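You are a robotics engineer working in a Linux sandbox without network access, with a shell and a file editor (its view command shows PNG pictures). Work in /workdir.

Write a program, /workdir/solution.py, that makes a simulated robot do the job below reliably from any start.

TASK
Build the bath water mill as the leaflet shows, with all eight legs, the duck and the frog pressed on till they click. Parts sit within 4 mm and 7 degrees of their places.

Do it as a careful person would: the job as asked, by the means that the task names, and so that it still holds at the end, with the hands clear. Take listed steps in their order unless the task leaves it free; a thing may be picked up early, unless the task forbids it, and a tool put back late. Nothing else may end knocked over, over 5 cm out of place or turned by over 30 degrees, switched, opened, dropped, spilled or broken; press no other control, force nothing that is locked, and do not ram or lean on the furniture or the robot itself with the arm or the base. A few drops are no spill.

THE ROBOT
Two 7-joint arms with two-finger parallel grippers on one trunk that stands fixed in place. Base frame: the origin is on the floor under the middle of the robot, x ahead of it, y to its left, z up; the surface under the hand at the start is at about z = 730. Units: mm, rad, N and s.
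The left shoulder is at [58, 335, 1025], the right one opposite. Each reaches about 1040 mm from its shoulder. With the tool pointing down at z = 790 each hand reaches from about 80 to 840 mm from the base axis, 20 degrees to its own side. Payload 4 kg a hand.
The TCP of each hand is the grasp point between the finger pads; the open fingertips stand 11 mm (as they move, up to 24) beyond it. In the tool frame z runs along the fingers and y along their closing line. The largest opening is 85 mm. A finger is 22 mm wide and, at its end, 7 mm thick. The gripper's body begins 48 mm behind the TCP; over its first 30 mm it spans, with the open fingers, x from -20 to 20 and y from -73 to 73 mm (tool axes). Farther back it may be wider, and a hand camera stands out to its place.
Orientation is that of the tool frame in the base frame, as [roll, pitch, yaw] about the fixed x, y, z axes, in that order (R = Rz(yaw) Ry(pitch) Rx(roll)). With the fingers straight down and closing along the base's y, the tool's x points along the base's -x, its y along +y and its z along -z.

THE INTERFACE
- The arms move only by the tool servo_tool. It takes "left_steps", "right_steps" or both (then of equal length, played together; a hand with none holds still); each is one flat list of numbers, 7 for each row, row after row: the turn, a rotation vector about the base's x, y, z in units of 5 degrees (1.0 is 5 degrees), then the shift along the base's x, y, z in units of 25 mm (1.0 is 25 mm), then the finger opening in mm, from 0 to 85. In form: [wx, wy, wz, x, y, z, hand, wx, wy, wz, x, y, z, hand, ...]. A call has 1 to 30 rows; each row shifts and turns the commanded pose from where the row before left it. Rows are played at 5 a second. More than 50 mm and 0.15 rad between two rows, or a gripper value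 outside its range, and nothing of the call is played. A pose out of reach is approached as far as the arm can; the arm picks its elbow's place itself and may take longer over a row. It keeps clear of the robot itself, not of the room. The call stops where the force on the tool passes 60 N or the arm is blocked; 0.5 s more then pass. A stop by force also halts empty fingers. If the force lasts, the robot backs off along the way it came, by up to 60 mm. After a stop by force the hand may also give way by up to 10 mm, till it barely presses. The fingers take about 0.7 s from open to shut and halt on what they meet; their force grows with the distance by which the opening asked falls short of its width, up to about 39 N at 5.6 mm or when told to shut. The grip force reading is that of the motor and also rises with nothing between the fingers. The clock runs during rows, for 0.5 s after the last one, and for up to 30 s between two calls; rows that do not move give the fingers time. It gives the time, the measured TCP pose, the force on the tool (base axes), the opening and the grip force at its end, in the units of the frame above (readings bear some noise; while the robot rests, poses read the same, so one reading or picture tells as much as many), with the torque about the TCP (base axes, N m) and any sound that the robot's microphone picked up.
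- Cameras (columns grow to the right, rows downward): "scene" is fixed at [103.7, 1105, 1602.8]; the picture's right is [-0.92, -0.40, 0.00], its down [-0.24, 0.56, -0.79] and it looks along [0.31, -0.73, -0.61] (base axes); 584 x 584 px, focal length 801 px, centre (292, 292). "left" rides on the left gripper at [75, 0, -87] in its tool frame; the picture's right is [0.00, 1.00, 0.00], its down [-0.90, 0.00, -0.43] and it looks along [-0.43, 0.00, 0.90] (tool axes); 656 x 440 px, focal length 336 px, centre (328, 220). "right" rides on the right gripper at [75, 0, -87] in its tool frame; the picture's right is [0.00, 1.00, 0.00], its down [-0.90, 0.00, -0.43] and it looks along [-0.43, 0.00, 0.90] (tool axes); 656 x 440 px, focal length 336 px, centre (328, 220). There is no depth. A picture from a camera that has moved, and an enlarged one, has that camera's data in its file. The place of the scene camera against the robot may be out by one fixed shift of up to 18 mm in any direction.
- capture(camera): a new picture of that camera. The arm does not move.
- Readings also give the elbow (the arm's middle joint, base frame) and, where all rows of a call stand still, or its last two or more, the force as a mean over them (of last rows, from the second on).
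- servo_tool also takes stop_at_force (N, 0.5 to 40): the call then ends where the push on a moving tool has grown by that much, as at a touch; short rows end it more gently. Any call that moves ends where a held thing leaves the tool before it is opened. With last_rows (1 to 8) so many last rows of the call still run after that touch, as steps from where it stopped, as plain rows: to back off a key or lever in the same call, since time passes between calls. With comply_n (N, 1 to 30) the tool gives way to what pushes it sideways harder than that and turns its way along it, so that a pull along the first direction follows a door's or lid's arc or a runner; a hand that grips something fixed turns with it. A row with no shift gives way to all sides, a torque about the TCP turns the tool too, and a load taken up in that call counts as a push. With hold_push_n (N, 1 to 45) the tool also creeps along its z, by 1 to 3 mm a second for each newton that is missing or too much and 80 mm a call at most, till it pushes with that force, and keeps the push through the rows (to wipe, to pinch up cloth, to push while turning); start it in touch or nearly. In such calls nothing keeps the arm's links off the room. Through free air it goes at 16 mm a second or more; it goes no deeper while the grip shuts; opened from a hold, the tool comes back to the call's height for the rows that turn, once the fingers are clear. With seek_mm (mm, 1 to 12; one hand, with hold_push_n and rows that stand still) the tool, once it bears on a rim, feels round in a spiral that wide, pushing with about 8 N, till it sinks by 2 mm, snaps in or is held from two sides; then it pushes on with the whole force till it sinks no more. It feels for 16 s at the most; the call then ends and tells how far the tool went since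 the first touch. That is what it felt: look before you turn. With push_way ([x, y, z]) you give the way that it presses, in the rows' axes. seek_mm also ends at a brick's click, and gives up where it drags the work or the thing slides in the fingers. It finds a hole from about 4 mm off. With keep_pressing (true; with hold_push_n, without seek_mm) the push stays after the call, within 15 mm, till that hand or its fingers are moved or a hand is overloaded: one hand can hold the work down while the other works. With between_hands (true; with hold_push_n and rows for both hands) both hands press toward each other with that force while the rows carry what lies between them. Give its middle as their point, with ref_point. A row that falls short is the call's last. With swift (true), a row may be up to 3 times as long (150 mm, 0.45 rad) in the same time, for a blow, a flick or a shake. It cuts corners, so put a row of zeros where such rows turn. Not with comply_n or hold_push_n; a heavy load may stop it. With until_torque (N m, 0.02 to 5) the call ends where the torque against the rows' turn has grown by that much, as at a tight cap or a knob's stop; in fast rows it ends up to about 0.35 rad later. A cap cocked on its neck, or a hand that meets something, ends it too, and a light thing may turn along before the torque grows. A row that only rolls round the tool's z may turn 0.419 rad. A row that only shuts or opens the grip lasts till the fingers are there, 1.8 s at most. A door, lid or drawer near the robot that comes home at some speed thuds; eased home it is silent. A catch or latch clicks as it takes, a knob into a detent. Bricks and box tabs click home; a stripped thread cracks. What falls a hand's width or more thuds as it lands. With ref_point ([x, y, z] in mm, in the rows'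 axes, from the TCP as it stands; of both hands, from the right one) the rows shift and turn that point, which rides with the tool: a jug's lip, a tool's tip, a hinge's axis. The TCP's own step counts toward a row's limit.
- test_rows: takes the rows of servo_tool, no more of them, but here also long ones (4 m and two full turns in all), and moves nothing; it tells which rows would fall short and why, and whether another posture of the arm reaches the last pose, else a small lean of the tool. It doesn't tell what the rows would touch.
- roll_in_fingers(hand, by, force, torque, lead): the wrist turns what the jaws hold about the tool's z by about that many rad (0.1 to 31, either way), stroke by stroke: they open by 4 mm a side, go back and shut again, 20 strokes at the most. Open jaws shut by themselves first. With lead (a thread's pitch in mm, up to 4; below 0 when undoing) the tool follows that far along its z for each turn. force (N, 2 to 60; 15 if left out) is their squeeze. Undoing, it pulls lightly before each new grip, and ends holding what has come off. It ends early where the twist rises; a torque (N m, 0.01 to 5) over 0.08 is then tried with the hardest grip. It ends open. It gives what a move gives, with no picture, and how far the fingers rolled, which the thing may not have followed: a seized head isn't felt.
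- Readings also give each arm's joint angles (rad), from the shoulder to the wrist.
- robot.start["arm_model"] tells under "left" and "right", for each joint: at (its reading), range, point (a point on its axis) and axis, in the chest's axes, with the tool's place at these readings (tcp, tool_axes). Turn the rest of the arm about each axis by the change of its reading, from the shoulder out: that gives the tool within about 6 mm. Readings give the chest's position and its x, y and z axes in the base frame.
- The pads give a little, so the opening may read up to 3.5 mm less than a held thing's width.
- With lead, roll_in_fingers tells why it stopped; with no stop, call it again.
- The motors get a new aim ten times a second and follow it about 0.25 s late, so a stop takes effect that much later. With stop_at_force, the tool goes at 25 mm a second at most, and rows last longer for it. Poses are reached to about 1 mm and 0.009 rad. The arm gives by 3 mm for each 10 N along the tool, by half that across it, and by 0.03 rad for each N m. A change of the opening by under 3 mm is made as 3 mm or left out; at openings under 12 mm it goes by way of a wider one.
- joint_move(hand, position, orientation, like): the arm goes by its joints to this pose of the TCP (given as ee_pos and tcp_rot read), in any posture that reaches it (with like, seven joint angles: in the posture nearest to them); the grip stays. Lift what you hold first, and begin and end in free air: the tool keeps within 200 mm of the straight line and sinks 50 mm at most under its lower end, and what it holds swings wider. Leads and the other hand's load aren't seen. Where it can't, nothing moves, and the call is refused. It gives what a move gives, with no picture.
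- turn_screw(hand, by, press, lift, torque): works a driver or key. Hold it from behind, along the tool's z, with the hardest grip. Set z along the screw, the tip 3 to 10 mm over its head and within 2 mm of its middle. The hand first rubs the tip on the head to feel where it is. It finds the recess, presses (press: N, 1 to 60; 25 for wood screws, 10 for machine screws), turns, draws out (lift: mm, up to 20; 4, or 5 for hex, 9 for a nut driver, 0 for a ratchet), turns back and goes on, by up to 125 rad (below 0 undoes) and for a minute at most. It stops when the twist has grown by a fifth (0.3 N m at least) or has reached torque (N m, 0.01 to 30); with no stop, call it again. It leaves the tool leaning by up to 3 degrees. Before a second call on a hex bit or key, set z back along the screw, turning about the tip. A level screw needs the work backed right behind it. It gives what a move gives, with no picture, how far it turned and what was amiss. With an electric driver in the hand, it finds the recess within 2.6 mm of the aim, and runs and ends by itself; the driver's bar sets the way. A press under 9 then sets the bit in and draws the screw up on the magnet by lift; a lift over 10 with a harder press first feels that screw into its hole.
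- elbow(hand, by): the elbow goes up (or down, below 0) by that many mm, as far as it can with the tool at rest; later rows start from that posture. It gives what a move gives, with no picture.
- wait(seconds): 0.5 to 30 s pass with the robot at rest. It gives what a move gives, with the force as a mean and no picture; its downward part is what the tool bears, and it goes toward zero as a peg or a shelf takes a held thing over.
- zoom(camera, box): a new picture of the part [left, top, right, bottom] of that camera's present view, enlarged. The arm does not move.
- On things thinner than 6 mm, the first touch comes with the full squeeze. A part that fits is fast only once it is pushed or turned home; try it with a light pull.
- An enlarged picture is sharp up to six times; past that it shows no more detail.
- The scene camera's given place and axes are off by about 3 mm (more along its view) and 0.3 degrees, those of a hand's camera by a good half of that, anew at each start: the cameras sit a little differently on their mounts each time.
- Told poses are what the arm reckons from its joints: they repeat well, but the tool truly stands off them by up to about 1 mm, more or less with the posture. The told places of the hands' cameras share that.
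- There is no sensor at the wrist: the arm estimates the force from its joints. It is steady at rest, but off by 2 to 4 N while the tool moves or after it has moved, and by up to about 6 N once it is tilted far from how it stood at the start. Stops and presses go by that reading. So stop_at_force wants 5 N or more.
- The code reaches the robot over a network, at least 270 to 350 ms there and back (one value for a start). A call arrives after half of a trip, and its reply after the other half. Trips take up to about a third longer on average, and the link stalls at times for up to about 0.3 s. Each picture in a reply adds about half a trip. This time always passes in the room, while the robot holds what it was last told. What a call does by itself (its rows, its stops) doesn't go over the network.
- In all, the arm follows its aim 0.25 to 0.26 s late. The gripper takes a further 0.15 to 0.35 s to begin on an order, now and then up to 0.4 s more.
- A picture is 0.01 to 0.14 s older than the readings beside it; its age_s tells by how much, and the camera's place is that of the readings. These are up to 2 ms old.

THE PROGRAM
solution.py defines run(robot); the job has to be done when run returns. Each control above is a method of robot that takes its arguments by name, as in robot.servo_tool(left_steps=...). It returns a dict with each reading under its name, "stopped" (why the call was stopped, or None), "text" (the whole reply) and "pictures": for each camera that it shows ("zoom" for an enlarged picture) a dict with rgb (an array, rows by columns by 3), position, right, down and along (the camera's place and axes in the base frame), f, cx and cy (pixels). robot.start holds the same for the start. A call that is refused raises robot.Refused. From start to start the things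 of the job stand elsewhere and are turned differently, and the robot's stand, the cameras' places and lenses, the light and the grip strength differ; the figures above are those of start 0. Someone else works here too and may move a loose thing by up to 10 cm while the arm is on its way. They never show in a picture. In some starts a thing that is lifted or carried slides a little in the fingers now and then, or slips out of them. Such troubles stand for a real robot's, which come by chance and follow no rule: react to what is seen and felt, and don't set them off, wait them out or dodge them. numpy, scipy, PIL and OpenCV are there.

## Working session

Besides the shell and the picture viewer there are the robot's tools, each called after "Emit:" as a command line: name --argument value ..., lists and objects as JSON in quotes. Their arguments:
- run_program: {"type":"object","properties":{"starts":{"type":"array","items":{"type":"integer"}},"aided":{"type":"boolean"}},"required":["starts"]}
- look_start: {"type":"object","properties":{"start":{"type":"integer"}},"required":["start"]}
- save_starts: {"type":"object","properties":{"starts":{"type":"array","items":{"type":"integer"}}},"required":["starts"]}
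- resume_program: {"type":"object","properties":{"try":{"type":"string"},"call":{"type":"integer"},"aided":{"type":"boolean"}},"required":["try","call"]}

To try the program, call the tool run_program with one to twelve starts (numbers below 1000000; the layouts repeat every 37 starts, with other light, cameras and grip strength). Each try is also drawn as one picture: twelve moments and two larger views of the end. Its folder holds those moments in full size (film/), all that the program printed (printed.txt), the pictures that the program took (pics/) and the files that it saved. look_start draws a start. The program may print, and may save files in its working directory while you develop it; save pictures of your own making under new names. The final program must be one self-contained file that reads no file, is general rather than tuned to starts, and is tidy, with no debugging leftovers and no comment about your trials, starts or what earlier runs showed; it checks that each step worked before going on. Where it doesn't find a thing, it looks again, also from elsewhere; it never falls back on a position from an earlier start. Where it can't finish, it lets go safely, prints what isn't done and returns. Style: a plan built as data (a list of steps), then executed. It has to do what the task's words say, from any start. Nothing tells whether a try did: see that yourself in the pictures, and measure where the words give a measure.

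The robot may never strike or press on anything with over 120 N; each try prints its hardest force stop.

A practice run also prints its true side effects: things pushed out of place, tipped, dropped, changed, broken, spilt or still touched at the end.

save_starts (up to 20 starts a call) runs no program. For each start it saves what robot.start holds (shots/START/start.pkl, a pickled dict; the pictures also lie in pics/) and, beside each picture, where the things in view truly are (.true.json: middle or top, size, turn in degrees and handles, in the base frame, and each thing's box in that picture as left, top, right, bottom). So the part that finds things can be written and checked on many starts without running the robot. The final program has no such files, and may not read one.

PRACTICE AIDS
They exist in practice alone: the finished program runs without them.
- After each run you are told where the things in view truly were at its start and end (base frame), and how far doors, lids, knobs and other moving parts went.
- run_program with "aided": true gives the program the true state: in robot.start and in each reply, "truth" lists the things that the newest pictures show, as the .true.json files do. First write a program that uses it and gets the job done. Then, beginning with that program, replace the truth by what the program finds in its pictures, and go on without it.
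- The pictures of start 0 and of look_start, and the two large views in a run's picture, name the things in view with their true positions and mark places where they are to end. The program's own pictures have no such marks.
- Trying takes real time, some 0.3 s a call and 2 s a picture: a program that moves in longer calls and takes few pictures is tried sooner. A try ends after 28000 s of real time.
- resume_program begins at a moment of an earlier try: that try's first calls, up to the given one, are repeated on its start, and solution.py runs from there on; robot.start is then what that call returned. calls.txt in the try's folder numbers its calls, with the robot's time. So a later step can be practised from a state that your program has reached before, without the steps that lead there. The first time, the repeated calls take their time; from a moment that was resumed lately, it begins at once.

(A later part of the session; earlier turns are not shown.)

```bash
cd /workdir; cat src/46_hand.py src/33_kinds.py src/44_grasps.py; cat dev/lg.sh; cat dev/footer.py
```

```text
# ---------------------------------------------------------------- one hand

DOWN = np.diag([-1.0, 1, -1])
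ARMS_APART, HEADROOM, HIGH, WIDE = 170, 80, 995, 85


class Mishap(Exception):
    """Something went otherwise than planned."""


class Lost(Mishap):
    """Things are not where they were."""


class Refusal(Mishap):
    """The robot would not make a move."""


class Hand:
    def __init__(self, robot, side, readings):
        self.robot, self.side, self.readings = robot, side, readings
        self.sign = 1 if side == 'left' else -1
        chest = pose(readings['chest position'], np.array(readings['chest axes']).T)
        self.chain = Chain(readings['arm_model'][side], chest)
        first = readings['pictures'][side]
        self.mount, self.gain, self.lens = camera_mount(first), wood_gain([first]), first
        self.other = None
        self.opening, self.gap = WIDE, None  # the opening asked for, and how far each finger may open to let go
        self.held, self.grip = None, None  # the part in the fingers, and its pose in the tool frame
        self.first_grip, self.first_width = None, None  # that pose and the opening before any sliding
        self.post, self.post_bones = None, None  # where the hand waits, and where its arm is then
        self.bias = None  # how far its camera is out at the post, against that of the other hand
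        self.shunned = []  # tool poses that are better not tried again

    def read(self, name):
        return np.array(self.readings[f'{self.side}_{name}'])

    @property
    def tool(self):
        return pose(self.read('ee_pos'), Rotation.from_euler('xyz', self.read('tcp_rot')).as_matrix())

    @property
    def width(self):
        return round(float(self.read('grip_width')))

    @property
    def posture(self):
        return self.read('joint angles')

    @property
    def bones(self):
        return self.chain.bones(self.tool, self.read('elbow'))

    @property
    def body(self):
        """The hand's skin, with what it holds."""
        own = hand_skin(5 * round(self.width / 5))
        if self.held is None:
            return own
        load = apply(self.grip, self.held.shape.skin)
        return Skin(np.r_[own.points, load], np.r_[own.coarseness, np.full(len(load), 3)])

    def ease(self, tools, headroom=HEADROOM):
        """How awkward each tool pose is (inf: out of reach), and the best swivel for it."""
        q, room, elbows = self.chain.postures(tools)
        higher, more_room, _ = self.chain.postures(shifted(tools, headroom * EZ))
        room = np.minimum(room, more_room) * (np.abs(higher - q).max(-1) < 1.2) * (elbows[..., 2] > TABLE + 230)
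        cost = np.where(room > 0.08, 0.12 / np.clip(room, 0.08, 0.6) - 0.2, np.inf)
        cost += 0.3 * (SWIVELS + 0.6 * self.sign) ** 2
        rows, swivel = np.arange(len(tools)), cost.argmin(1)
        cost, bones = cost[rows, swivel], self.chain.bones(tools, elbows[rows, swivel])
        cost[bones[:, 6:, 0].min(1) < 160] = np.inf
        if self.other.post is not None:
            cost[separation(bones + 50 * EZ, self.other.post_bones) < ARMS_APART + 10] = np.inf
        for tool in self.shunned:
            aside = np.linalg.norm(tools[:, :2, 3] - tool[:2, 3], axis=1)
            cost += 3 * ((aside < 20) & (apart(tools, tool)[1] < 20))
        return cost, swivel

    def call(self, control, **arguments):
        try:
            reply = getattr(self.robot, control)(**arguments)
        except self.robot.Refused as refusal:
            raise Refusal(f'{control} was refused: {refusal}') from None
        self.readings.update(reply)
        if self.held is not None:
            self.held.pose = self.tool @ self.grip
            self.held.clicked |= any('heard' in line and 'snap' in line for line in reply['text'].splitlines())
            if self.width < 8 and not self.held.clicked:
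                lost, self.held = self.held, None
                lost.pose = None
                raise Mishap(f'the {lost.kind.name} slipped out')
        return reply

    def play(self, steps, **options):
        """Plays rows of a turn (rad) and a shift (mm); tells whether all of them ran."""
        rows = np.c_[steps / np.repeat([np.radians(5), 25], 3), np.full(len(steps), self.opening)]
        calls = ({f'{self.side}_steps': rows[i:i + 30].ravel().tolist(), **options} for i in range(0, len(rows), 30))
        return not any(self.call('servo_tool', **arguments)['stopped'] for arguments in calls)

    def glide(self, goal, pace=25, guard=None):
        """Goes straight to a pose, by pace mm a row; tells whether it did so without a touch of guard N."""
        here = self.tool
        step = np.r_[log_rot(goal[:3, :3] @ here[:3, :3].T), goal[:3, 3] - here[:3, 3]]
        count = int(max(np.linalg.norm(step[:3]) / 0.08, np.linalg.norm(step[3:]) / pace)) + 1
        return self.play(np.tile(step / count, (count, 1)), **({'stop_at_force': guard} if guard else {}))

    def go(self, goal, pace=25, guard=None):
        """Glides to a pose that ought to be free."""
        free = self.glide(goal, pace, guard)
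        if free and max(apart(self.tool, goal)) > 2:
            free = self.glide(goal, pace, guard)
        if not free or max(apart(self.tool, goal)) > 5:
            self.shunned.append(goal)
            raise Mishap(f'the {self.side} hand fell short')

    def rise(self, mm, pace=15):
        self.glide(shifted(self.tool, mm * EZ), pace)

    def back_off(self, mm):
        """Rises, unless the hand is high already or the other arm is over it."""
        if self.tool[2, 3] < HIGH and separation(self.bones + mm * EZ, self.other.bones) > ARMS_APART - 20:
            self.rise(mm)

    def swing(self, path):
        """Follows a line of postures by the joints, in shorter pieces if that is refused; tells whether it did."""
        tool = self.chain.forward(path[-1])[0]
        try:
            reply = self.call('joint_move', hand=self.side, position=tool[:3, 3].tolist(), like=path[-1].tolist(),
                              orientation=Rotation.from_matrix(tool[:3, :3]).as_euler('xyz').tolist())
        except Refusal:
            return len(path) > 7 and all(map(self.swing, np.array_split(path, 2)))
        if reply['stopped']:
            raise Mishap(f'the {self.side} arm was stopped: {reply["stopped"]}')
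        return True

    def fingers(self, opening):
        if min(opening, WIDE) != self.opening:
            self.opening = float(min(opening, WIDE))
            self.play(np.zeros((1, 6)))
            self.play(np.zeros((2, 6)))

    def press(self, newtons, **options):
        self.play(np.zeros((9, 6)), hold_push_n=newtons, push_way=[0, 0, -1], **options)

    def ease_off(self, unloaded):
        """Rises till the tool hardly presses, given what the upward force read in free air."""
        for _ in range(3):
            push = self.read('ft_force')[2] - unloaded
            if push > 5:
                self.rise(0.35 * push, 4)

    def picture(self, at=None, radius=None):
        """A new picture, and where the hands are; with at, it is enlarged to show that radius round this point."""
        control, arguments = 'capture', {}
        if at is not None:
            local, size = point(inverse(self.tool @ self.mount), at), np.array(self.lens['rgb'].shape[1::-1])
            scale = self.lens['f'] / max(local[2], 1)
            half = size * max(radius * scale / size[1], 0.11)
            if half[1] < 0.45 * size[1]:
                middle = np.clip(local[:2] * scale + (self.lens['cx'], self.lens['cy']), half, size - half)
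                control, arguments = 'zoom', {'box': np.r_[middle - half, middle + half].tolist()}
        picture = self.call(control, camera=self.side, **arguments)['pictures']['zoom' if arguments else self.side]
        return dict(picture, hands=[([s for s, _ in gripper(hand.width)], hand.tool) for hand in (self, self.other)])

    def view(self, at=None, radius=None):
        return self.view_of(self.picture(at, radius))

    def view_of(self, picture):
        view = View(picture, camera_of(picture) @ inverse(MOUNT) @ self.mount, self.gain)
        view.hands = [s for solids, tool in picture['hands'] for s in silhouettes(solids, tool, view)]
        return view


def separation(bones, others):
    return np.linalg.norm(bones[..., None, :] - others, axis=-1).min((-1, -2))


def viewpoints(target, distances, slopes, headings=np.arange(0, 360, 30), twists=np.arange(0, 360, 45)):
    """Tool poses whose camera looks at the target from these slopes off the vertical; at twist 0 it is underneath."""
    distance, slope, azimuth, twist = grid(distances, slopes, headings, twists).T
    rot = turn(EZ, azimuth) @ turn(EY, slope) @ turn(EZ, twist + 90) @ DOWN
    return pose(target - distance[:, None] * rot[:, :, 2], rot) @ inverse(MOUNT)


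# ---------------------------------------------------------------- kinds of things

ONCE, HALF_TURNS, ROUND = pose()[None], spins(EZ, 180), spins(EZ, 15)


class Kind:
    """What is known about a kind of thing."""

    def __init__(self, name, shape, twins=ONCE, lookalikes=(), tumbled=0.0, boxy=False, headings=(0, 360), sure=0.8):
        self.name, self.shape = name, shape
        self.twins = twins  # turns that leave it the same
        self.lookalikes = lookalikes  # turns and slides that leave its outline much the same
        self.tumbled = tumbled  # how likely it is not to stand upright; 0: it lies flat on the table
        self.boxy = boxy  # it comes to rest on a flat side
        self.headings = headings  # between which it is turned on the table
        self.sure = sure  # the share of its outline that leaves no doubt

    def alike(self, a, b, mm, degrees):
        far = np.linalg.norm(point(a, self.shape.middle) - point(b, self.shape.middle))
        return far < mm and apart(a @ self.twins, b)[1].min() < degrees


class Thing:
    def __init__(self, kind, where=None):
        self.kind, self.shape, self.pose = kind, kind.shape, where
        self.step = None  # the step of the plan that has put it on the mill
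        self.clicked = False

    @property
    def middle(self):
        return point(self.pose, self.shape.middle)


def slides(axis, *distances):
    return [pose(side * mm * axis) for mm in distances for side in (-1, 1)]


def rolls(middle, *degrees):
    return [turned(pose(), turn(EX, each), middle * EZ) for each in degrees]


def leg_kind(name, colour):
    return Kind(name, leg_shape(colour), ROUND, rolls(LEG_LENGTH / 2, 180) + slides(EZ, 15), 0.9)


def wheel_kind(name, colour):
    return Kind(name, wheel_shape(colour), product(HALF_TURNS, spins(EY, 15)), tumbled=0.3)


LEAFLET = Kind('leaflet', leaflet_shape(), headings=(-30, 30), sure=0.6)
LEG_BOARD = Kind('leg board', leg_board_shape(), headings=(-125, -55), sure=0.5)
WHEEL_BOARD = Kind('wheel board', wheel_board_shape(), headings=(-125, -55), sure=0.5)
BASE = Kind('base', base_shape(), HALF_TURNS)
RED_LEG, GREEN_LEG = leg_kind('red leg', RED), leg_kind('green leg', GREEN)
BEAM = Kind('beam', beam_shape(), HALF_TURNS, slides(EX, 20, 40, 60, 80) + rolls(12, 0, 90, -90), 0.3, boxy=True)
ORANGE_WHEEL, PINK_WHEEL = wheel_kind('orange wheel', ORANGE), wheel_kind('pink wheel', PINK)
DECK = Kind('deck', deck_shape(), HALF_TURNS, [pose()] + slides(EX, 20, 40, 60) + slides(EY, 20), 0.1, True, sure=0.7)
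HOPPER = Kind('hopper', hopper_shape(), ROUND, tumbled=0.7)
FROG = Kind('frog', frog_shape(), lookalikes=spins(EZ, 40)[1:], tumbled=0.7, sure=0.75)
DUCK = Kind('duck', duck_shape(), tumbled=0.8)


# ---------------------------------------------------------------- ways to hold the parts

Grasps = namedtuple('Grasps', 'pose width cost firm')
Handling = namedtuple('Handling', 'grasps axis rests rise flat')


def pinches(width, close, spots, leans, depths, toward=-EZ, turns=ONCE, cost=0.0, firm=True):
    """Tool poses in a part's frame. The fingers point along toward, leant about their closing line, and their tips
    pass a spot by some depth. Later spots cost more. Only a firm grasp serves to fit the part."""
    found = []
    for (k, spot), lean, depth, y, t in itertools.product(enumerate(spots), leans, depths, (close, -close), turns):
        z = turn(close, lean) @ toward
        tool = t @ pose(spot + (depth - tip(width)) * z, np.array([np.cross(y, z), y, z]).T)
        found.append((tool, width, cost + 0.15 * k + 0.15 * (max(depths) - depth), firm))
    return found


def handling(found, axis=None, lying=(), rise=15, flat=True):
    """axis: the grasps go all round it. lying: leans about x at which the part rests, besides upright.
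    rise: how far above its seat the part is still free of it. flat: the pads square it up."""
    return Handling(Grasps(*map(np.array, zip(*found))), axis, turn(EX, np.array([0, *lying])), rise, flat)


def on_axis(*heights):
    return np.outer(heights, EZ)


def duck_pinches(spin):
    """Grasps across the oval body of a duck that has toppled; oblique ones hold badly."""
    close = turn(EZ, spin) @ EX
    width, cost = 2 * round(np.linalg.norm(close * (21.6, 16.2, 0))), 6 * np.sin(np.radians(2 * spin)) ** 4
    return pinches(width, close, on_axis(21), (50, 60, 72, 90, 125), (3.5, 7), cost=cost, firm=False)


BEAM_SPOTS = (0, -18, 18, -66, 66)
LEG_HANDLING = handling(
    pinches(21, EX, on_axis(34, 41), (0, 15, 30), (8,))
    + pinches(21, EX, on_axis(30, 38, 22, 45, 14), (35, 45, 55, 65), (1.5, 4, 7))
    + pinches(21, EX, on_axis(26, 38, 14, 47, 3), (75, 90, 110, 130, 155), (4, 7.5), firm=False)
    + pinches(61, EZ, on_axis(30.5), (0,), (6, 8.5), EY, cost=1, firm=False),
    axis=EZ, lying=[90])
WHEEL_HANDLING = handling(
    pinches(36, EY, on_axis(22), (0,), (2, 7))
    + pinches(72, EX, [16.7 * EY], (-30, -45, -60), (8,), cost=1, firm=False),
    axis=EY, rise=18)
BEAM_HANDLING = handling(
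    pinches(18, EY, grid(BEAM_SPOTS, [0], [12]), (-40, -25, -12, 0, 12, 25, 40), (1, 4, 8))
    + pinches(23, EZ, grid(BEAM_SPOTS, [0], [11.5]), (-25, 0, 25), (1, 6), EY, firm=False)
    + pinches(10, EX, grid((-SPAN, SPAN), [4], [32.3]), (45, 55), (-1.5, 0), cost=1, firm=False),
    lying=[90])
DECK_HANDLING = handling(
    pinches(24, EX, on_axis(17), (0, 12, 24, 36, 48), (0, 2.5, 5, 7), turns=spins(EZ, 30)[:6]),
    axis=EZ)
HOPPER_HANDLING = handling(
    pinches(54, EX, on_axis(45), (0, 15, 30, 45), (8, 12))
    + pinches(54, EX, on_axis(45), (60, 75, 95, 115, 135), (2, 6, 10), firm=False),
    axis=EZ, lying=[67], rise=19)
FROG_HANDLING = handling(
    pinches(34, EX, on_axis(21), (0, 14, 18, 23, 30), (7,), turns=spins(EZ, 20))
    + pinches(34, EX, on_axis(21), (42, 58, 90, 125), (8,), turns=spins(EZ, 30), firm=False),
    axis=EZ, lying=[90, -90], flat=False)
DUCK_HANDLING = handling(
    pinches(32, EY, on_axis(22), (-45, -30, -15, 0, 15, 30, 45), (3, 5, 9))
    + [grasp for spin in range(0, 360, 15) for grasp in duck_pinches(spin)],
    lying=[90, -90], flat=False)
HANDLING = {RED_LEG: LEG_HANDLING, GREEN_LEG: LEG_HANDLING, ORANGE_WHEEL: WHEEL_HANDLING, PINK_WHEEL: WHEEL_HANDLING,
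            BEAM: BEAM_HANDLING, DECK: DECK_HANDLING, HOPPER: HOPPER_HANDLING, FROG: FROG_HANDLING, DUCK: DUCK_HANDLING}


def levelling(kind, where):
    """The turn about a round part's axis that lays its x level."""
    axis = HANDLING[kind].axis
    turns = ONCE if axis is None else spins(axis, 1)
    return turns[np.abs((where @ turns)[:, 2, 0]).argmin()]


def pinched(kind, grip, meant):
    """A part's pose in the tool frame once the fingers have centred it and squared it up as the grasp meant."""
    where = grip
    if HANDLING[kind].flat:
        axis = HANDLING[kind].axis
        side = meant[1, :3]
        if axis is not None and abs(side @ axis) < 0.5:
            along = grip[:3, :3] @ axis
            where = turned(grip, align(along, along * (1, 0, 1)), 20 * EZ)
        else:
            where = turned(grip, align(grip[:3, :3] @ side, EY), 20 * EZ)
    return shifted(where, (point(meant, kind.shape.middle) - point(where, kind.shape.middle)) * EY)


def fit_in_hand(thing, tool, grip, views, others, regripped):
    """The fit of a part that was gripped so, and whether it has slid from there between the pads.

    One view alone is easily mistaken about a long slide, so it takes a poor fit or regripped (the fingers have
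    changed their opening since) to look for one.
    """
    axes = tool[:3, :3]
    spread = np.array((0.7, 1.0, 0.7, 2, 0.6, 2) if HANDLING[thing.kind].flat else (3, 3, 3, 1.5, 1, 1.5))
    kept = fit(thing.shape, tool @ grip, views, others, spread, COARSE, axes, slack=0.2, depth=0.005)

    def slid_from(start):
        wide = spread * (1, 15, 1, 6, 1, 6)
        return fit(thing.shape, start, views, others, wide, (14, *COARSE), axes, slack=0.2, depth=0.005)

    best = slid_from(thing.pose)
    if regripped or kept.share < 0.3 or len(views) > 1:
        down = unit(axes[2, 1] * axes[:, 1] - EZ)
        starts = [shifted(thing.pose, mm * way) for way in (down, axes[:, 2]) for mm in (15, 30)]
        starts += [turned(thing.pose, turn(axes[:, 1], degrees), point(tool, 15 * EZ)) for degrees in (-30, 30)]
        far = max(map(slid_from, starts), key=lambda found: found.share * (found.count > 60))
        if far.count > 60 and far.share > max(0.55, best.share + 0.1, kept.share + 0.3):
            best = far
    slid = best.share > kept.share + 0.2 / len(views)
    return best if slid else kept, slid


def nearest_twin(kind, target, where):
    """The pose nearest to where in which the part would be the same as at the target."""
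    twins = target @ kind.twins
    twin = twins[apart(twins, where)[1].argmin()]
    if len(twins) <= 2:
        return twin
    axis = HANDLING[kind].axis
    return pose(twin[:3, 3], align(where[:3, :3] @ axis, twin[:3, :3] @ axis) @ where[:3, :3])


#!/bin/bash
# lg.sh run from to  (call numbers) [grep -v pattern]
f=$(ls -d /workdir/runs/$1* | head -1)/log.txt
awk -v a=$2 -v b=$3 '{ if (match($0,/ c[0-9]+\]/)) c=substr($0,RSTART+2,RLENGTH-3)+0; if (c>=a && c<=b) print }' $f | grep -Ev "${4:-^$}" | sed -E 's/^\[[0-9]+ c([0-9]+)\] */\1 /; s/true\[[^]]*\] //; s/\[ +/[/g; s/ +/ /g; s/\. / /g; s/\.\]/]/g; s/stopped in row ([0-9]+) \([a-z]+ hand\): the force on the tool changed by[^[]*/touch row \1 /' | cut -c1-${W:-170}

# ================= DEV ONLY
import contextlib,sys,time,pickle,traceback,os
np.set_printoptions(suppress=True,precision=1,linewidth=200)
_S={'n':0,'pic':0,'t':0,'truth':[],'rec':[],'call':0}
def _log(*a): print(f"[{_S['t']:.0f} c{_S['call']}]",*a,flush=True)
_call=Hand.call
def _c(self,control,**k):
    _S['call']+=1
    try: r=getattr(self.robot,control)
    except Exception: raise
    class W:
        Refused=self.robot.Refused
    rob=self.robot; box={}
    def f(**kk):
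        try: box['r']=r(**kk)
        except rob.Refused as e: _log('REFUSED',self.side,control,str(e)[:80],self.read('joint angles').round(2).tolist(),np.round(kk.get('like',[]),2).tolist(),self.tool[:3,3],np.round(kk.get('position',[]))); _S['call']-=1; raise
        return box['r']
    w=W(); setattr(w,control,f); self.robot=w
    try: return _call(self,control,**k)
    finally:
        self.robot=rob; r=box.get('r')
        if r:
            _S['t']=r.get('time',_S['t'])
            if r.get('truth'):
                _S['truth']=r['truth']
                for t in r['truth']:
                    for nm in('frog','duck','base'):
                        if nm in t['name']: _S[nm]=(_S['call'],t)
            for p in r['pictures'].values(): _S['pic']+=1; p['idx']=_S['call']
            extra=[l for l in r['text'].split('\n') if not l.startswith(('left_','right_','chest','time'))]
            if control not in('capture','zoom') and (r['stopped'] or 'seek_mm' in k or any('heard' in l or 'reach' in l or 'short' in l for l in extra)):
                _log('   !',self.side,control,str(r['stopped'])[:70],' / '.join(l for l in extra if not l.startswith(('stopped','left joints','right joints')))[:120],self.tool[:3,3],self.read('ft_force'))
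Hand.call=_c
_vo=Hand.view_of
def _v(self,p):
    v=_vo(self,p); v.idx=p.get('idx'); v.gain=self.gain; v.hs=[(round(float(2*abs(s[0].corners[:,1]).min())),t) for s,t in p['hands']]; return v
Hand.view_of=_v
_fit=fit
def _true(shape,where):
    c=point(where,shape.middle); T=[t for t in _S['truth'] if np.linalg.norm(t['centre']-c)<25]
    if not T: return ''
    t=min(T,key=lambda t:np.linalg.norm(t['centre']-c)); return f"true[{t['name'][-8:]}] d={c-t['centre']} tilt={t.get('tilt')} yaw={t.get('yaw')}"
def _save(tag,shape,start,f,views,others):
    ims=[]
    for v,d in zip(views,list(f.drifts)+[np.zeros(3)]*3):
        im=np.clip(v.rgb,0,255).astype('u1').copy()
        for u in v.pixels(outline(shape,shifted(f.pose,d),v,v.covers(others))[0]): cv2.circle(im,(int(u[0]*16),int(u[1]*16)),14,(255,0,255),-1,cv2.LINE_AA,4)
        ims.append(im)
    if ims: cv2.imwrite(f"f{_S['call']:04d}_{tag}{len(_S['rec'])%10}.jpg",np.hstack(ims)[...,::-1],[1,85])
    _S['rec'].append(dict(call=_S['call'],tag=tag,kind=next((k.name for k in CONTENTS if k.shape is shape),None),start=start,pose=f.pose,views=[(v.idx,v.camera,v.gain,v.hs) for v in views],others=[(t.kind.name,t.pose) for t in others],table=_S.get('table')))
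def fit(shape,start,views,others=(),*a,**k):
    f=_fit(shape,start,views,others,*a,**k); who=sys._getframe(1).f_code.co_name
    if who=='watch' and len(views)==1: return f
    _S['sh']=f.share
    if who in('measure','measureSLID','watch','check','confirm'):
        _log(f'   {who} {f.share:.2f}/{f.count} mv={point(f.pose,shape.middle)-point(start,shape.middle)} rot={np.degrees(log_rot(f.pose[:3,:3]@start[:3,:3].T))}',np.array(f.drifts).ravel() if who=='watch' else _true(shape,f.pose))
        _save(who,shape,start,f,views,others)
    return f
_fih=fit_in_hand
def fit_in_hand(thing,tool,grip,views,others,rg):
    f,slid=_fih(thing,tool,grip,views,others,rg); who='measure'+'SLID'*bool(slid); start=tool@grip; shape=thing.shape
    _log(f'   {who} {f.share:.2f}/{f.count} mv={point(f.pose,shape.middle)-point(start,shape.middle)} rot={np.degrees(log_rot(f.pose[:3,:3]@start[:3,:3].T))}',_true(shape,f.pose))
    _save(who,shape,start,f,views,others); return f,slid
_refine=refine
def refine(kind,where,views,others,*a,**k):
    f=_refine(kind,where,views,others,*a,**k); who=sys._getframe(1).f_code.co_name
    if who=='inspect' or (who=='confirm' and f.share>_S['sh']+.1):
        _log(f'   {who}-refine {kind.name} {f.share:.2f}/{f.count} mv={point(f.pose,kind.shape.middle)-point(where,kind.shape.middle)} turn={apart(where@kind.twins,f.pose)[1].min():.0f} z={f.pose[:3,2].round(2).tolist()}',_true(kind.shape,f.pose))
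        _save(who+kind.name[:3],kind.shape,where,f._replace(drifts=[]),views,others)
    return f
def _wrap(cls,name,say):
    f=getattr(cls,name)
    def g(self,*a,**k):
        r=f(self,*a,**k); m=say(self,r,*a,**k)
        if m: _log(m)
        return r
    setattr(cls,name,g)
_pu=Job.pick_up
def _p(s,m):
    _log(f"MOVE {s.to_do()[0].kind.name}: {m.hand.side} {m.thing.kind.name} at {m.thing.middle} z{m.thing.pose[2,2]:.1f} cost {m.cost:.1f} w{m.width} gap {m.gap} tilt {angle((m.thing.pose@m.grasp)[:3,2],-EZ):.0f} lean {angle(m.grasp[:3,2],-EZ):.0f} rest {None if m.rest is None else (m.rest[:3,3].round().tolist(),float(round(m.rest[2,2],1)))}")
    _S['table']=s.table.corners; return _pu(s,m)
Job.pick_up=_p
_wrap(Hand,'fingers',lambda s,r,o:o==0 and f"   shut {s.read('grip_width')} F {s.read('ft_force')}")
_wrap(Hand,'press',lambda s,r,n,**k:f"   press {n} {k} clicked={s.held.clicked} at {s.tool[:3,3]} F {s.read('ft_force')}")
def _chk(s,r,h,t,st):
    p=[x for x in _S['rec'] if x['call']==_S['call'] and x['tag']=='check'][0]['pose']
    return f"{'DONE' if t.step else 'DOUBT'} {t.kind.name} local {(inverse(s.base.pose)@p)[:3,3]} err {np.array(apart(nearest_twin(t.kind,s.seat(st),p),p))} todo {len(s.to_do())} cpu {time.process_time():.0f} real {time.time()-_S['t0']:.0f}"
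_wrap(Job,'check',_chk)
_wrap(Job,'tidy_mill',lambda s,m,st: (st not in s.to_do()) and f'BOOKED {st.kind.name}')
_pf=Job.push_free
def _q(s,k):
    _log('MOVE push',k.thing.kind.name); _pf(s,k); _log('   pushed',k.thing.middle)
Job.push_free=_q
_wrap(Bench,'routes',lambda s,r,h,rl,g: len(r)!=1 and f'   via {len(r)}')
_wrap(Bench,'unwind',lambda s,r,h,rl: f'   UNWIND {h.side} {h.posture.round(2).tolist()} {h.tool[:3,3]}')
_wrap(Bench,'take_stock',lambda s,r,v:'STOCK '+' '.join(f"{t.kind.name[:3]}:{'NONE' if t.pose is None else t.middle.round().astype(int).tolist()}" for t in s.things))
_lg=Job.let_go
def _l(self,hand):
    _log('   let go at',hand.tool[:3,3],'F',hand.read('ft_force'),'part',(inverse(self.base.pose)@hand.held.pose)[:3,3]); return _lg(self,hand)
Job.let_go=_l
_wd=Job.withdraw
def _w(s):
    if not s.to_do() and _S['truth']:
        t=next(t for t in s.things if t.kind is FROG); h=s.hands[int(t.middle[1]<0)]; views=[]
        with contextlib.suppress(Mishap):
            tools=viewpoints(t.middle,(170,210,260),(15,35,55)); sights=(tools@MOUNT)[:,:3,3]-t.middle
            rays=t.middle+unit(sights)[:,None]*np.arange(25,200,6)[:,None]
            cost=20*(s.relief(t).height(rays)>rays[...,2]).any(1)+np.linalg.norm(sights,axis=1)/40
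            for k in range(3):
                j=s.face(h,tools,cost); views.append(h.view(t.middle,35)); cost=cost+np.interp(angle(sights,sights[j]),(0,34,35),(12,3,0))
            f=_fit(t.shape,t.pose,views,s.known(t),(3,3,30,3,3,3)); _save('frog',t.shape,t.pose,f,views,s.known(t))
            tb=_S['base'][1]['yaw']; hd=lambda T:np.degrees(np.arctan2(T[1,0],T[0,0]))
            _log('TRUTH',f"frog {f.share:.2f} yaw {(hd(f.pose)+90-tb+180)%360-180:.1f} base {(hd(s.base.pose)-tb+180)%360-180:.1f}")
    _wd(s)
Job.withdraw=_w
def _state(s):
    return dict(things=[(t.pose,t.step and PLAN.index(t.step),t.clicked) for t in s.things],table=s.table.corners,
      hands=[dict(mount=h.mount,gain=h.gain,post=h.post,post_bones=h.post_bones,bias=h.bias,opening=h.opening,lens=dict(f=h.lens['f'],cx=h.lens['cx'],cy=h.lens['cy'],rgb=np.zeros((440,656,0)))) for h in s.hands],
      start={k:v for k,v in s.hands[0].readings.items() if k in('arm_model','chest position','chest axes')})
_adv=Job.advance
def _a(s,st):
    _S.setdefault('states',{})[_S['call']]=_state(s); return _adv(s,st)
Job.advance=_a
if 'RESUME' in globals():
    import base64
    _ST=pickle.loads(base64.b64decode(RESUME)); _S['call']=_ST['call']; _init=Job.__init__; _sv=Job.survey
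    def _i(s,robot,plan):
        class R:
            def __getattr__(_,k): return getattr(robot,k)
        r=R(); r.start={**robot.start,**_ST['start'],'pictures':dict(left=None,right=None)}
        g=globals(); keep=g['camera_mount'],g['wood_gain']; g['camera_mount']=g['wood_gain']=lambda p:None
        _init(s,r,plan); g['camera_mount'],g['wood_gain']=keep
        for h,d in zip(s.hands,_ST['hands']): h.__dict__.update(d)
        for t,(T,k,c) in zip(s.things,_ST['things']): t.pose,t.step,t.clicked=T,None if k is None else PLAN[k],c
        s.table=solid(WOOD,_ST['table'])
    def _s(s):
        if not s.surveys: s.surveys=1
        else: _sv(s)
    Job.__init__=_i; Job.survey=_s
_run=run
def run(robot):
    _S['t0']=time.time()
    with open('log.txt','w') as f, contextlib.redirect_stdout(f):
        try: _run(robot)
        except Exception: traceback.print_exc(file=f)
        _log('END real',round(time.time()-_S['t0']))
    pickle.dump(_S['rec'],open('rec.pkl','wb')); pickle.dump(_S.get('states'),open('states.pkl','wb'))
    L=open('log.txt').read().split('\n')
    print(sum('DONE' in l for l in L),'done;',' '.join(l for l in L if l.startswith(('Step','Stopped','Trace','The mill')))[:300],*[l.split('TRUTH')[1] for l in L if 'TRUTH' in l],L[-2])
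```

```bash
cd /workdir; W=150 dev/lg.sh 024_start58 440 730 'shut|let go|confirm' | head -120
```

```text
448 watch 0.85/326 mv=[0.1 1.1 0 ] rot=[0 0 0] [0.2 0 -0.7 0 -2.4 -1.3]
448 check 0.38/206 mv=[0.7 0.7 -2.1] rot=[0 -0.2 -0.9] d=[-2 2.9 -2.5] tilt=3 yaw=-5.0
448 check 0.69/170 mv=[0.7 -0.1 -2 ] rot=[-0 -0.2 0.2] d=[-1.6 3.8 -2.3] tilt=11 yaw=175.0
448 DONE pink wheel local [43.1 20.7 80.2] err [2.3 0.9] todo 9 cpu 102 real 719
457 inspect-refine green leg 0.91/189 mv=[0.2 -0.2 0.4] turn=3 z=[-0.0, -0.0, 1.0] d=[0.1 0.1 -0.5] tilt=0 yaw=-86.0
457 MOVE green leg: left green leg at [432.1 348.1 767.5] z1.0 cost 0.1 w21 gap 10.0 tilt 0 lean 0 rest None
469 measure 0.63/118 mv=[-0.6 -0.4 -0.2] rot=[-0.6 -0.1 -0 ] d=[0.8 -1.1 -0.9] tilt=1 yaw=-85.0
473 watch 0.82/376 mv=[-0.1 0 0 ] rot=[-0 -0.1 -0.1] [-0 0 0.7 -0 0.3 -0.3]
473 measure 0.87/118 mv=[0.3 0.9 2.3] rot=[0.9 -0.7 0 ] d=[0.6 -0.7 0.5] tilt=1 yaw=83.0
476 watch 0.85/362 mv=[-0 0 0] rot=[0 -0 -0.1] [0.1 0.1 0.4 -0 0 -0.1]
476 measure 0.84/122 mv=[0.4 0.8 2.1] rot=[0.8 -0.7 0 ] d=[1 -0.3 0.3] tilt=0 yaw=83.0
479 watch 0.86/363 mv=[-0 -0 0] rot=[-0 -0 -0] [0 0.1 0.6 0 0.1 -0.1]
479 measure 0.86/120 mv=[0.1 0.7 1.5] rot=[0.9 -0.6 0 ] d=[0.8 -0 0.6] tilt=0 yaw=83.0
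482 watch 0.85/362 mv=[-0 0.1 0 ] rot=[-0 -0 -0] [0.1 0.1 0.7 -0 0 -0.1]
482 measure 0.84/125 mv=[0.6 0.8 2.1] rot=[0.8 -0.6 0 ] d=[0.4 -0 1 ] tilt=0 yaw=83.0
483 ! left servo_tool touch row 10 [527.7 145.3 879 ] [0 1.4 1.6]
484 press 10 {} clicked=False at [527.7 145.4 878.8] F [-1.2 1.9 10 ]
485 ! left servo_tool stopped in row 9 (left hand): it sank and bears again, or is held from the left tool went since the first touch: [-0.7, 1.4, -6.
485 press 10 {'seek_mm': 2.5} clicked=False at [527 146.7 872 ] F [0.1 -1.3 1.7]
486 ! left servo_tool None heard: snap [527.4 146 870.4] [-4.2 1.7 22 ]
486 press 22 {} clicked=True at [527.4 146 870.4] F [-4.2 1.7 22 ]
496 watch 0.85/368 mv=[-0.1 -0.2 0 ] rot=[0 -0 -0] [0 0 0.3 0.1 0.3 -0.1]
496 check 0.97/200 mv=[0 0.3 -0.2] rot=[-0.3 0 1.4] d=[0.3 -1 -0.3] tilt=0 yaw=83.0
496 check 0.47/104 mv=[-0.5 0.4 -1.5] rot=[-1.5 0.3 -0.1] d=[0.7 -0.5 -0.9] tilt=11 yaw=175.0
496 check 0.60/229 mv=[-0.1 1.5 -2.3] rot=[-0.6 0.1 -0.6] d=[0.8 -1 -1.5] tilt=10 yaw=-5.0
496 DONE green leg local [95 56.2 89.3] err [0.3 0.3] todo 8 cpu 110 real 785
502 inspect-refine green leg 0.95/230 mv=[0.2 -0.1 -0.1] turn=4 z=[-0.88, 0.48, -0.0] d=[1 0.6 -1.1] tilt=90 yaw=61.0
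502 MOVE green leg: left green leg at [439 437.6 746.9] z-0.0 cost 3.3 w21 gap 7.0 tilt 25 lean 65 rest None
515 measure 0.86/103 mv=[0.3 0.6 -0.3] rot=[-0 -0.1 0.6] d=[0.8 -0 -1.7] tilt=90 yaw=61.0
518 UNWIND left [-1.51, 0.9, -1.53, 2.24, 1.09, 0.72, -0.13] [416.8 429.6 885.4]
524 watch 0.90/329 mv=[0.2 -0 -0.1] rot=[-0 0 -0] [0.5 0.1 -0.5 -0.1 -0.5 0.3]
524 measure 0.78/171 mv=[-0.2 -0.1 0.2] rot=[-0.6 0.2 -0 ] d=[1.4 -0.1 -0.2] tilt=1 yaw=-130.0
527 watch 0.95/345 mv=[0 -0.3 -0.1] rot=[0 0 0] [-0.1 -0.3 -0.9 0 -0.1 0.3]
527 measure 0.73/159 mv=[-0.9 -0.4 0.1] rot=[-0.4 -0.1 0 ] d=[0.7 -1 -0.1] tilt=0 yaw=-130.0
528 ! left servo_tool touch row 10 [505.6 61.5 867 ] [1.3 0.9 2.8]
529 press 10 {} clicked=False at [505.8 61.3 860 ] F [0 1.6 11.7]
530 ! left servo_tool None heard: snap [506.1 61.3 858.8] [-0.9 2.3 21.1]
530 press 22 {} clicked=True at [506.1 61.3 858.8] F [-0.9 2.3 21.1]
540 watch 0.94/311 mv=[0.5 -0.3 -0 ] rot=[-0 0 -0] [0.2 0.6 -0.6 -0.5 -0.1 0.3]
540 check 0.96/199 mv=[-0.5 -0.3 0.6] rot=[0.4 -0.9 1.4] d=[1.3 -0.4 -0.9] tilt=0 yaw=-130.0
540 check 0.43/41 mv=[-0.8 -0.6 -1 ] rot=[-0.1 -0.1 0.1] d=[1.2 -0.8 -1.2] tilt=11 yaw=175.0
540 check 0.42/124 mv=[-0.3 -1.1 -0.9] rot=[-0.3 0.3 0.5] d=[1.3 -2.7 -1.1] tilt=11 yaw=-5.0
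540 DONE green leg local [95 -16 90.1] err [0.6 1 ] todo 7 cpu 116 real 840
548 inspect-refine green leg 0.97/247 mv=[-0.2 0.8 -1.2] turn=1 z=[0.64, -0.77, -0.0] d=[0.7 -0 -1 ] tilt=91 yaw=37.0
548 MOVE green leg: left green leg at [432.7 256 747 ] z-0.0 cost 3.3 w21 gap 10.0 tilt 25 lean 65 rest None
561 measure 0.77/91 mv=[0.4 -0.2 -0.3] rot=[0.1 0.1 -0.2] d=[1.3 -0 -1.3] tilt=91 yaw=35.0
566 watch 0.90/414 mv=[-0.3 1 -0.2] rot=[0 -0 -0.1] [-0.6 0.8 -0.4 0.2 -0.1 -0.3]
566 measureSLID 0.87/139 mv=[0 -0.1 -0.8] rot=[4.1 -2.8 -0 ] d=[0.3 0.3 -0.2] tilt=5 yaw=44.0
569 watch 0.88/449 mv=[-0.3 1 -0.3] rot=[0 -0 0] [-0.7 0.8 -0.6 0.2 -0.2 -0.2]
569 measure 0.77/161 mv=[-0.3 -0 0.1] rot=[0.1 0 -0 ] d=[0.3 0.1 -0.7] tilt=0 yaw=44.0
571 ! left servo_tool None heard: snap [349.9 179.6 848.9] [-0.1 1 21.3]
571 press 22 {} clicked=True at [349.9 179.6 848.9] F [-0.1 1 21.3]
581 watch 0.89/381 mv=[-0 0 -0] rot=[-0 -0 -0] [0 0 0 -0.1 0.9 -0.6]
581 check 0.96/173 mv=[-0.3 1.5 -0.3] rot=[0 0.3 0.3] d=[0.4 -0.2 -1.2] tilt=0 yaw=44.0
581 check 0.70/129 mv=[-0.6 0.4 -1.7] rot=[-0.1 0.5 -0.5] d=[1.4 -0.7 -1.5] tilt=11 yaw=175.0
581 check 0.40/87 mv=[-0 -0.8 -1.5] rot=[0.6 -0.2 -0.5] d=[1.6 -3.3 -1 ] tilt=11 yaw=-5.0
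581 DONE green leg local [-95.7 57.4 89.2] err [1.6 0.3] todo 6 cpu 121 real 888
587 inspect-refine green leg 0.97/235 mv=[-0.8 0.7 0.6] turn=6 z=[-1.0, -0.06, -0.01] d=[1 0.5 -0.7] tilt=90 yaw=94.0
587 MOVE green leg: left green leg at [411 521.5 739.3] z-0.0 cost 6.4 w61 gap 10.0 tilt 0 lean 90 rest ([507.0, 305.0, 749.0], 0.0)
599 measure 0.83/118 mv=[0.2 0.8 0.3] rot=[-0 -0.6 0.7] d=[1.7 1.2 -2 ] tilt=93 yaw=93.0
602 measure 0.88/118 mv=[-0.3 0.2 0.6] rot=[0.3 -0.6 0.6] d=[0.5 0.8 -1.9] tilt=91 yaw=119.0
604 ! left servo_tool touch row 5 [480 290.7 773.6] [0 -1.8 0.6]
605 press 8 {} clicked=False at [480.2 290.7 773.4] F [-0.5 -1.4 8.8]
623 inspect-refine green leg 0.95/244 mv=[-6.9 -1.2 -14.2] turn=3 z=[-0.87, -0.49, 0.0] d=[-2.6 0.7 -0.5] tilt=90 yaw=119.0
623 MOVE green leg: right green leg at [473.4 288.7 747.5] z0.0 cost 2.2 w21 gap 10.0 tilt 25 lean 65 rest None
635 measure 0.70/83 mv=[0.6 2.7 -0.4] rot=[-0.1 0.2 -0.3] d=[1.6 4.2 -1.7] tilt=90 yaw=119.0
641 watch 0.78/484 mv=[0.6 0.1 -0 ] rot=[0 0.1 -0.1] [1.8 0.5 -0.7 -0.5 -0.7 -0.5]
641 measure 0.75/160 mv=[-0.6 1.9 0.4] rot=[0.2 0.5 -0 ] d=[-1.1 3 -1.6] tilt=1 yaw=47.0
644 watch 0.80/494 mv=[0.6 -0.6 -0.3] rot=[0 0 -0] [2 0.3 -2.4 -0.5 -0 -0.3]
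644 measure 0.73/155 mv=[-0 2.2 -0.8] rot=[0.2 0.4 -0 ] d=[-0.9 3 -2.7] tilt=0 yaw=46.0
647 watch 0.75/495 mv=[0.5 -0.2 -0.1] rot=[0 0 -0] [1.7 0.2 -0.9 -0.5 -0.2 -0.3]
647 measure 0.75/151 mv=[-0.4 1.9 0 ] rot=[0.3 0.5 -0 ] d=[-1 2.7 -1.8] tilt=0 yaw=46.0
648 ! right servo_tool touch row 9 [343.4 77.7 864.7] [-0.4 -0.3 2.1]
649 press 10 {} clicked=False at [343.3 77.7 864.6] F [-0.2 -1.8 9.9]
650 ! right servo_tool stopped in row 9 (right hand): it sank and bears again, or is held fro the right tool went since the first touch: [0.1, -0.6, -
650 press 10 {'seek_mm': 2.5} clicked=False at [343.1 77.1 857.3] F [-0.6 0 0.9]
651 ! right servo_tool None heard: snap [343.1 77 855.6] [1.3 -2.8 21.4]
651 press 22 {} clicked=True at [343.1 77 855.6] F [1.3 -2.8 21.4]
661 watch 0.80/519 mv=[1.7 -1.3 -0.1] rot=[0 -0 0] [1.4 1.1 -3.7 -1.7 0.5 -0.6]
661 check 0.82/215 mv=[-0.2 -0 0.2] rot=[-0.2 -0.1 -0.3] d=[0 3.3 -4.6] tilt=0 yaw=46.0
661 check 0.73/112 mv=[0 0.7 -2.1] rot=[0.3 -0.5 0.3] d=[0.9 5.5 -5.4] tilt=11 yaw=175.0
661 check 0.46/73 mv=[0.6 0.2 -1.3] rot=[1.7 -0.1 -1.6] d=[1.1 3.2 -4.7] tilt=11 yaw=-5.0
661 DONE green leg local [-95.1 -16.2 89.7] err [0.3 0.2] todo 5 cpu 133 real 987
667 inspect-refine deck 0.99/560 mv=[-0.9 -2.7 -2.3] turn=2 z=[-0.0, 0.0, 1.0] d=[1.6 1.4 -1.4] tilt=0 yaw=-88.0
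667 MOVE deck: right deck at [602.6 -198.6 762.6] z1.0 cost 0.0 w24 gap 10.0 tilt 0 lean 0 rest None
679 measure 0.97/183 mv=[0.4 1.2 -1.3] rot=[-0.1 -0.2 0.1] d=[2.1 2.3 -1.9] tilt=0 yaw=-88.0
683 watch 0.56/585 mv=[0.1 -0.6 -0.1] rot=[0 0 -0] [0.1 0.1 0.1 0.3 -4.2 -3.7]
683 measure 0.80/412 mv=[1 1.6 -2.3] rot=[0 0.1 -0 ] d=[0.2 1.2 -4.5] tilt=1 yaw=175.0
686 watch 0.55/489 mv=[0.2 -0.6 -0.2] rot=[-0 0 -0] [-0 -0 -0 0.3 -4.2 -3.6]
686 measure 0.78/410 mv=[1 1.5 -2.8] rot=[-0 0.1 -0 ] d=[0.3 1.2 -4.3] tilt=0 yaw=175.0
687 ! right servo_tool touch row 10 [428.8 125.3 914.8] [0.6 -0.5 3.4]
688 press 10 {} clicked=False at [429.1 125.9 914.9] F [0 -1.6 8.9]
689 ! right servo_tool None the right tool went since the first touch: [-0.8, -2.6, -0.4] [428.3 123.4 914.5] [0 -1.5 8.1]
689 press 10 {'seek_mm': 2.5} clicked=False at [428.3 123.4 914.5] F [0 -1.5 8.1]
694 watch 0.55/493 mv=[0.1 -0.5 -0.2] rot=[-0 -0 0] [-0 -0 -0 0.3 -4.3 -3.7]
694 measure 0.80/410 mv=[1.1 1.6 -2.5] rot=[-0.5 0.1 0.2] d=[-0 1.3 -3.9] tilt=1 yaw=175.0
697 watch 0.56/483 mv=[0.1 -0.5 -0.2] rot=[-0 -0 0] [-0 -0 -0 0.3 -4.1 -3.6]
697 measure 0.61/407 mv=[-0.1 -0.4 1.4] rot=[-0.5 0.1 0.1] d=[-1.3 -1.5 0 ] tilt=1 yaw=175.0
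700 watch 0.54/482 mv=[0.1 -0.5 -0.2] rot=[-0 0 -0] [-0 -0 -0 0.3 -4.1 -3.6]
700 measure 0.64/405 mv=[-0 -0.6 1.4] rot=[-0.4 0.1 0.1] d=[-0.5 -1.1 -0.3] tilt=0 yaw=175.0
701 ! right servo_tool touch row 8 [429.6 127.6 914.4] [-1.5 0 2.1]
702 press 10 {} clicked=False at [429.6 128.1 914.3] F [-2.2 -1.1 9.4]
703 ! right servo_tool None the right tool went since the first touch: [0.5, 0.0, -3.7] [430.2 128.1 910.7] [-2.1 -0.7 8.9]
703 press 10 {'seek_mm': 3.5} clicked=False at [430.2 128.1 910.7] F [-2.1 -0.7 8.9]
707 watch 0.56/488 mv=[0.1 -0.5 -0.2] rot=[-0 0 -0] [-0 -0 -0 0.3 -4.2 -3.7]
707 measure 0.79/395 mv=[0.9 1.1 -2.7] rot=[6.8 -0.7 -0.1] d=[1 1.4 -4.5] tilt=8 yaw=174.0
710 watch 0.55/488 mv=[0.1 -0.5 -0.2] rot=[-0 0 0] [-0.2 -0.1 -0.2 0.4 -4.1 -3.6]
710 measureSLID 0.73/398 mv=[1 0.9 -2.7] rot=[6.8 -0.7 -0.1] d=[0.2 0.1 -4.9] tilt=0 yaw=174.0
713 watch 0.54/500 mv=[0.2 -0.5 -0.1] rot=[-0 -0 0] [0.1 0 0 0.3 -4.1 -3.6]
713 measure 0.48/384 mv=[-0.8 -2.7 3.3] rot=[0.6 0.2 -0.9] d=[-0.7 -1.5 -1.7] tilt=0 yaw=175.0
716 watch 0.52/500 mv=[0.2 -0.5 -0.1] rot=[-0 -0 0] [-0.1 0.1 0.1 0.3 -4 -3.4]
716 measure 0.59/391 mv=[-0 -0.9 0 ] rot=[0.5 0.3 -0.8] d=[0.2 -0.5 -5 ] tilt=0 yaw=175.0
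719 watch 0.56/485 mv=[0 -0.5 -0.2] rot=[-0 0 0] [-0.2 -0 -0.2 0.4 -4.2 -3.7]
719 measure 0.72/399 mv=[-0.1 -0.1 -0.4] rot=[0 -0 -0.1] d=[0.7 0.4 -4.2] tilt=0 yaw=175.0
722 watch 0.54/499 mv=[0.1 -0.5 -0.1] rot=[-0 0 0] [-0.1 -0 -0.1 0.3 -4 -3.4]
722 measure 0.55/384 mv=[-0.6 -2.6 3.5] rot=[0.6 0.2 -0.8] d=[-1.1 -1.8 -1 ] tilt=0 yaw=175.0
724 ! right servo_tool touch row 8 [429.9 131.1 914 ] [-1.7 -0.8 1.1]
725 press 10 {} clicked=False at [430 131.2 914 ] F [-2.3 -0.8 9.4]
726 ! right servo_tool None the right tool went since the first touch: [-5.0, -1.6, -0.2] [425.1 129.7 913.9] [1.5 -2.3 7.4]
726 press 10 {'seek_mm': 4.5} clicked=False at [425.1 129.7 913.9] F [1.5 -2.3 7.4]
```

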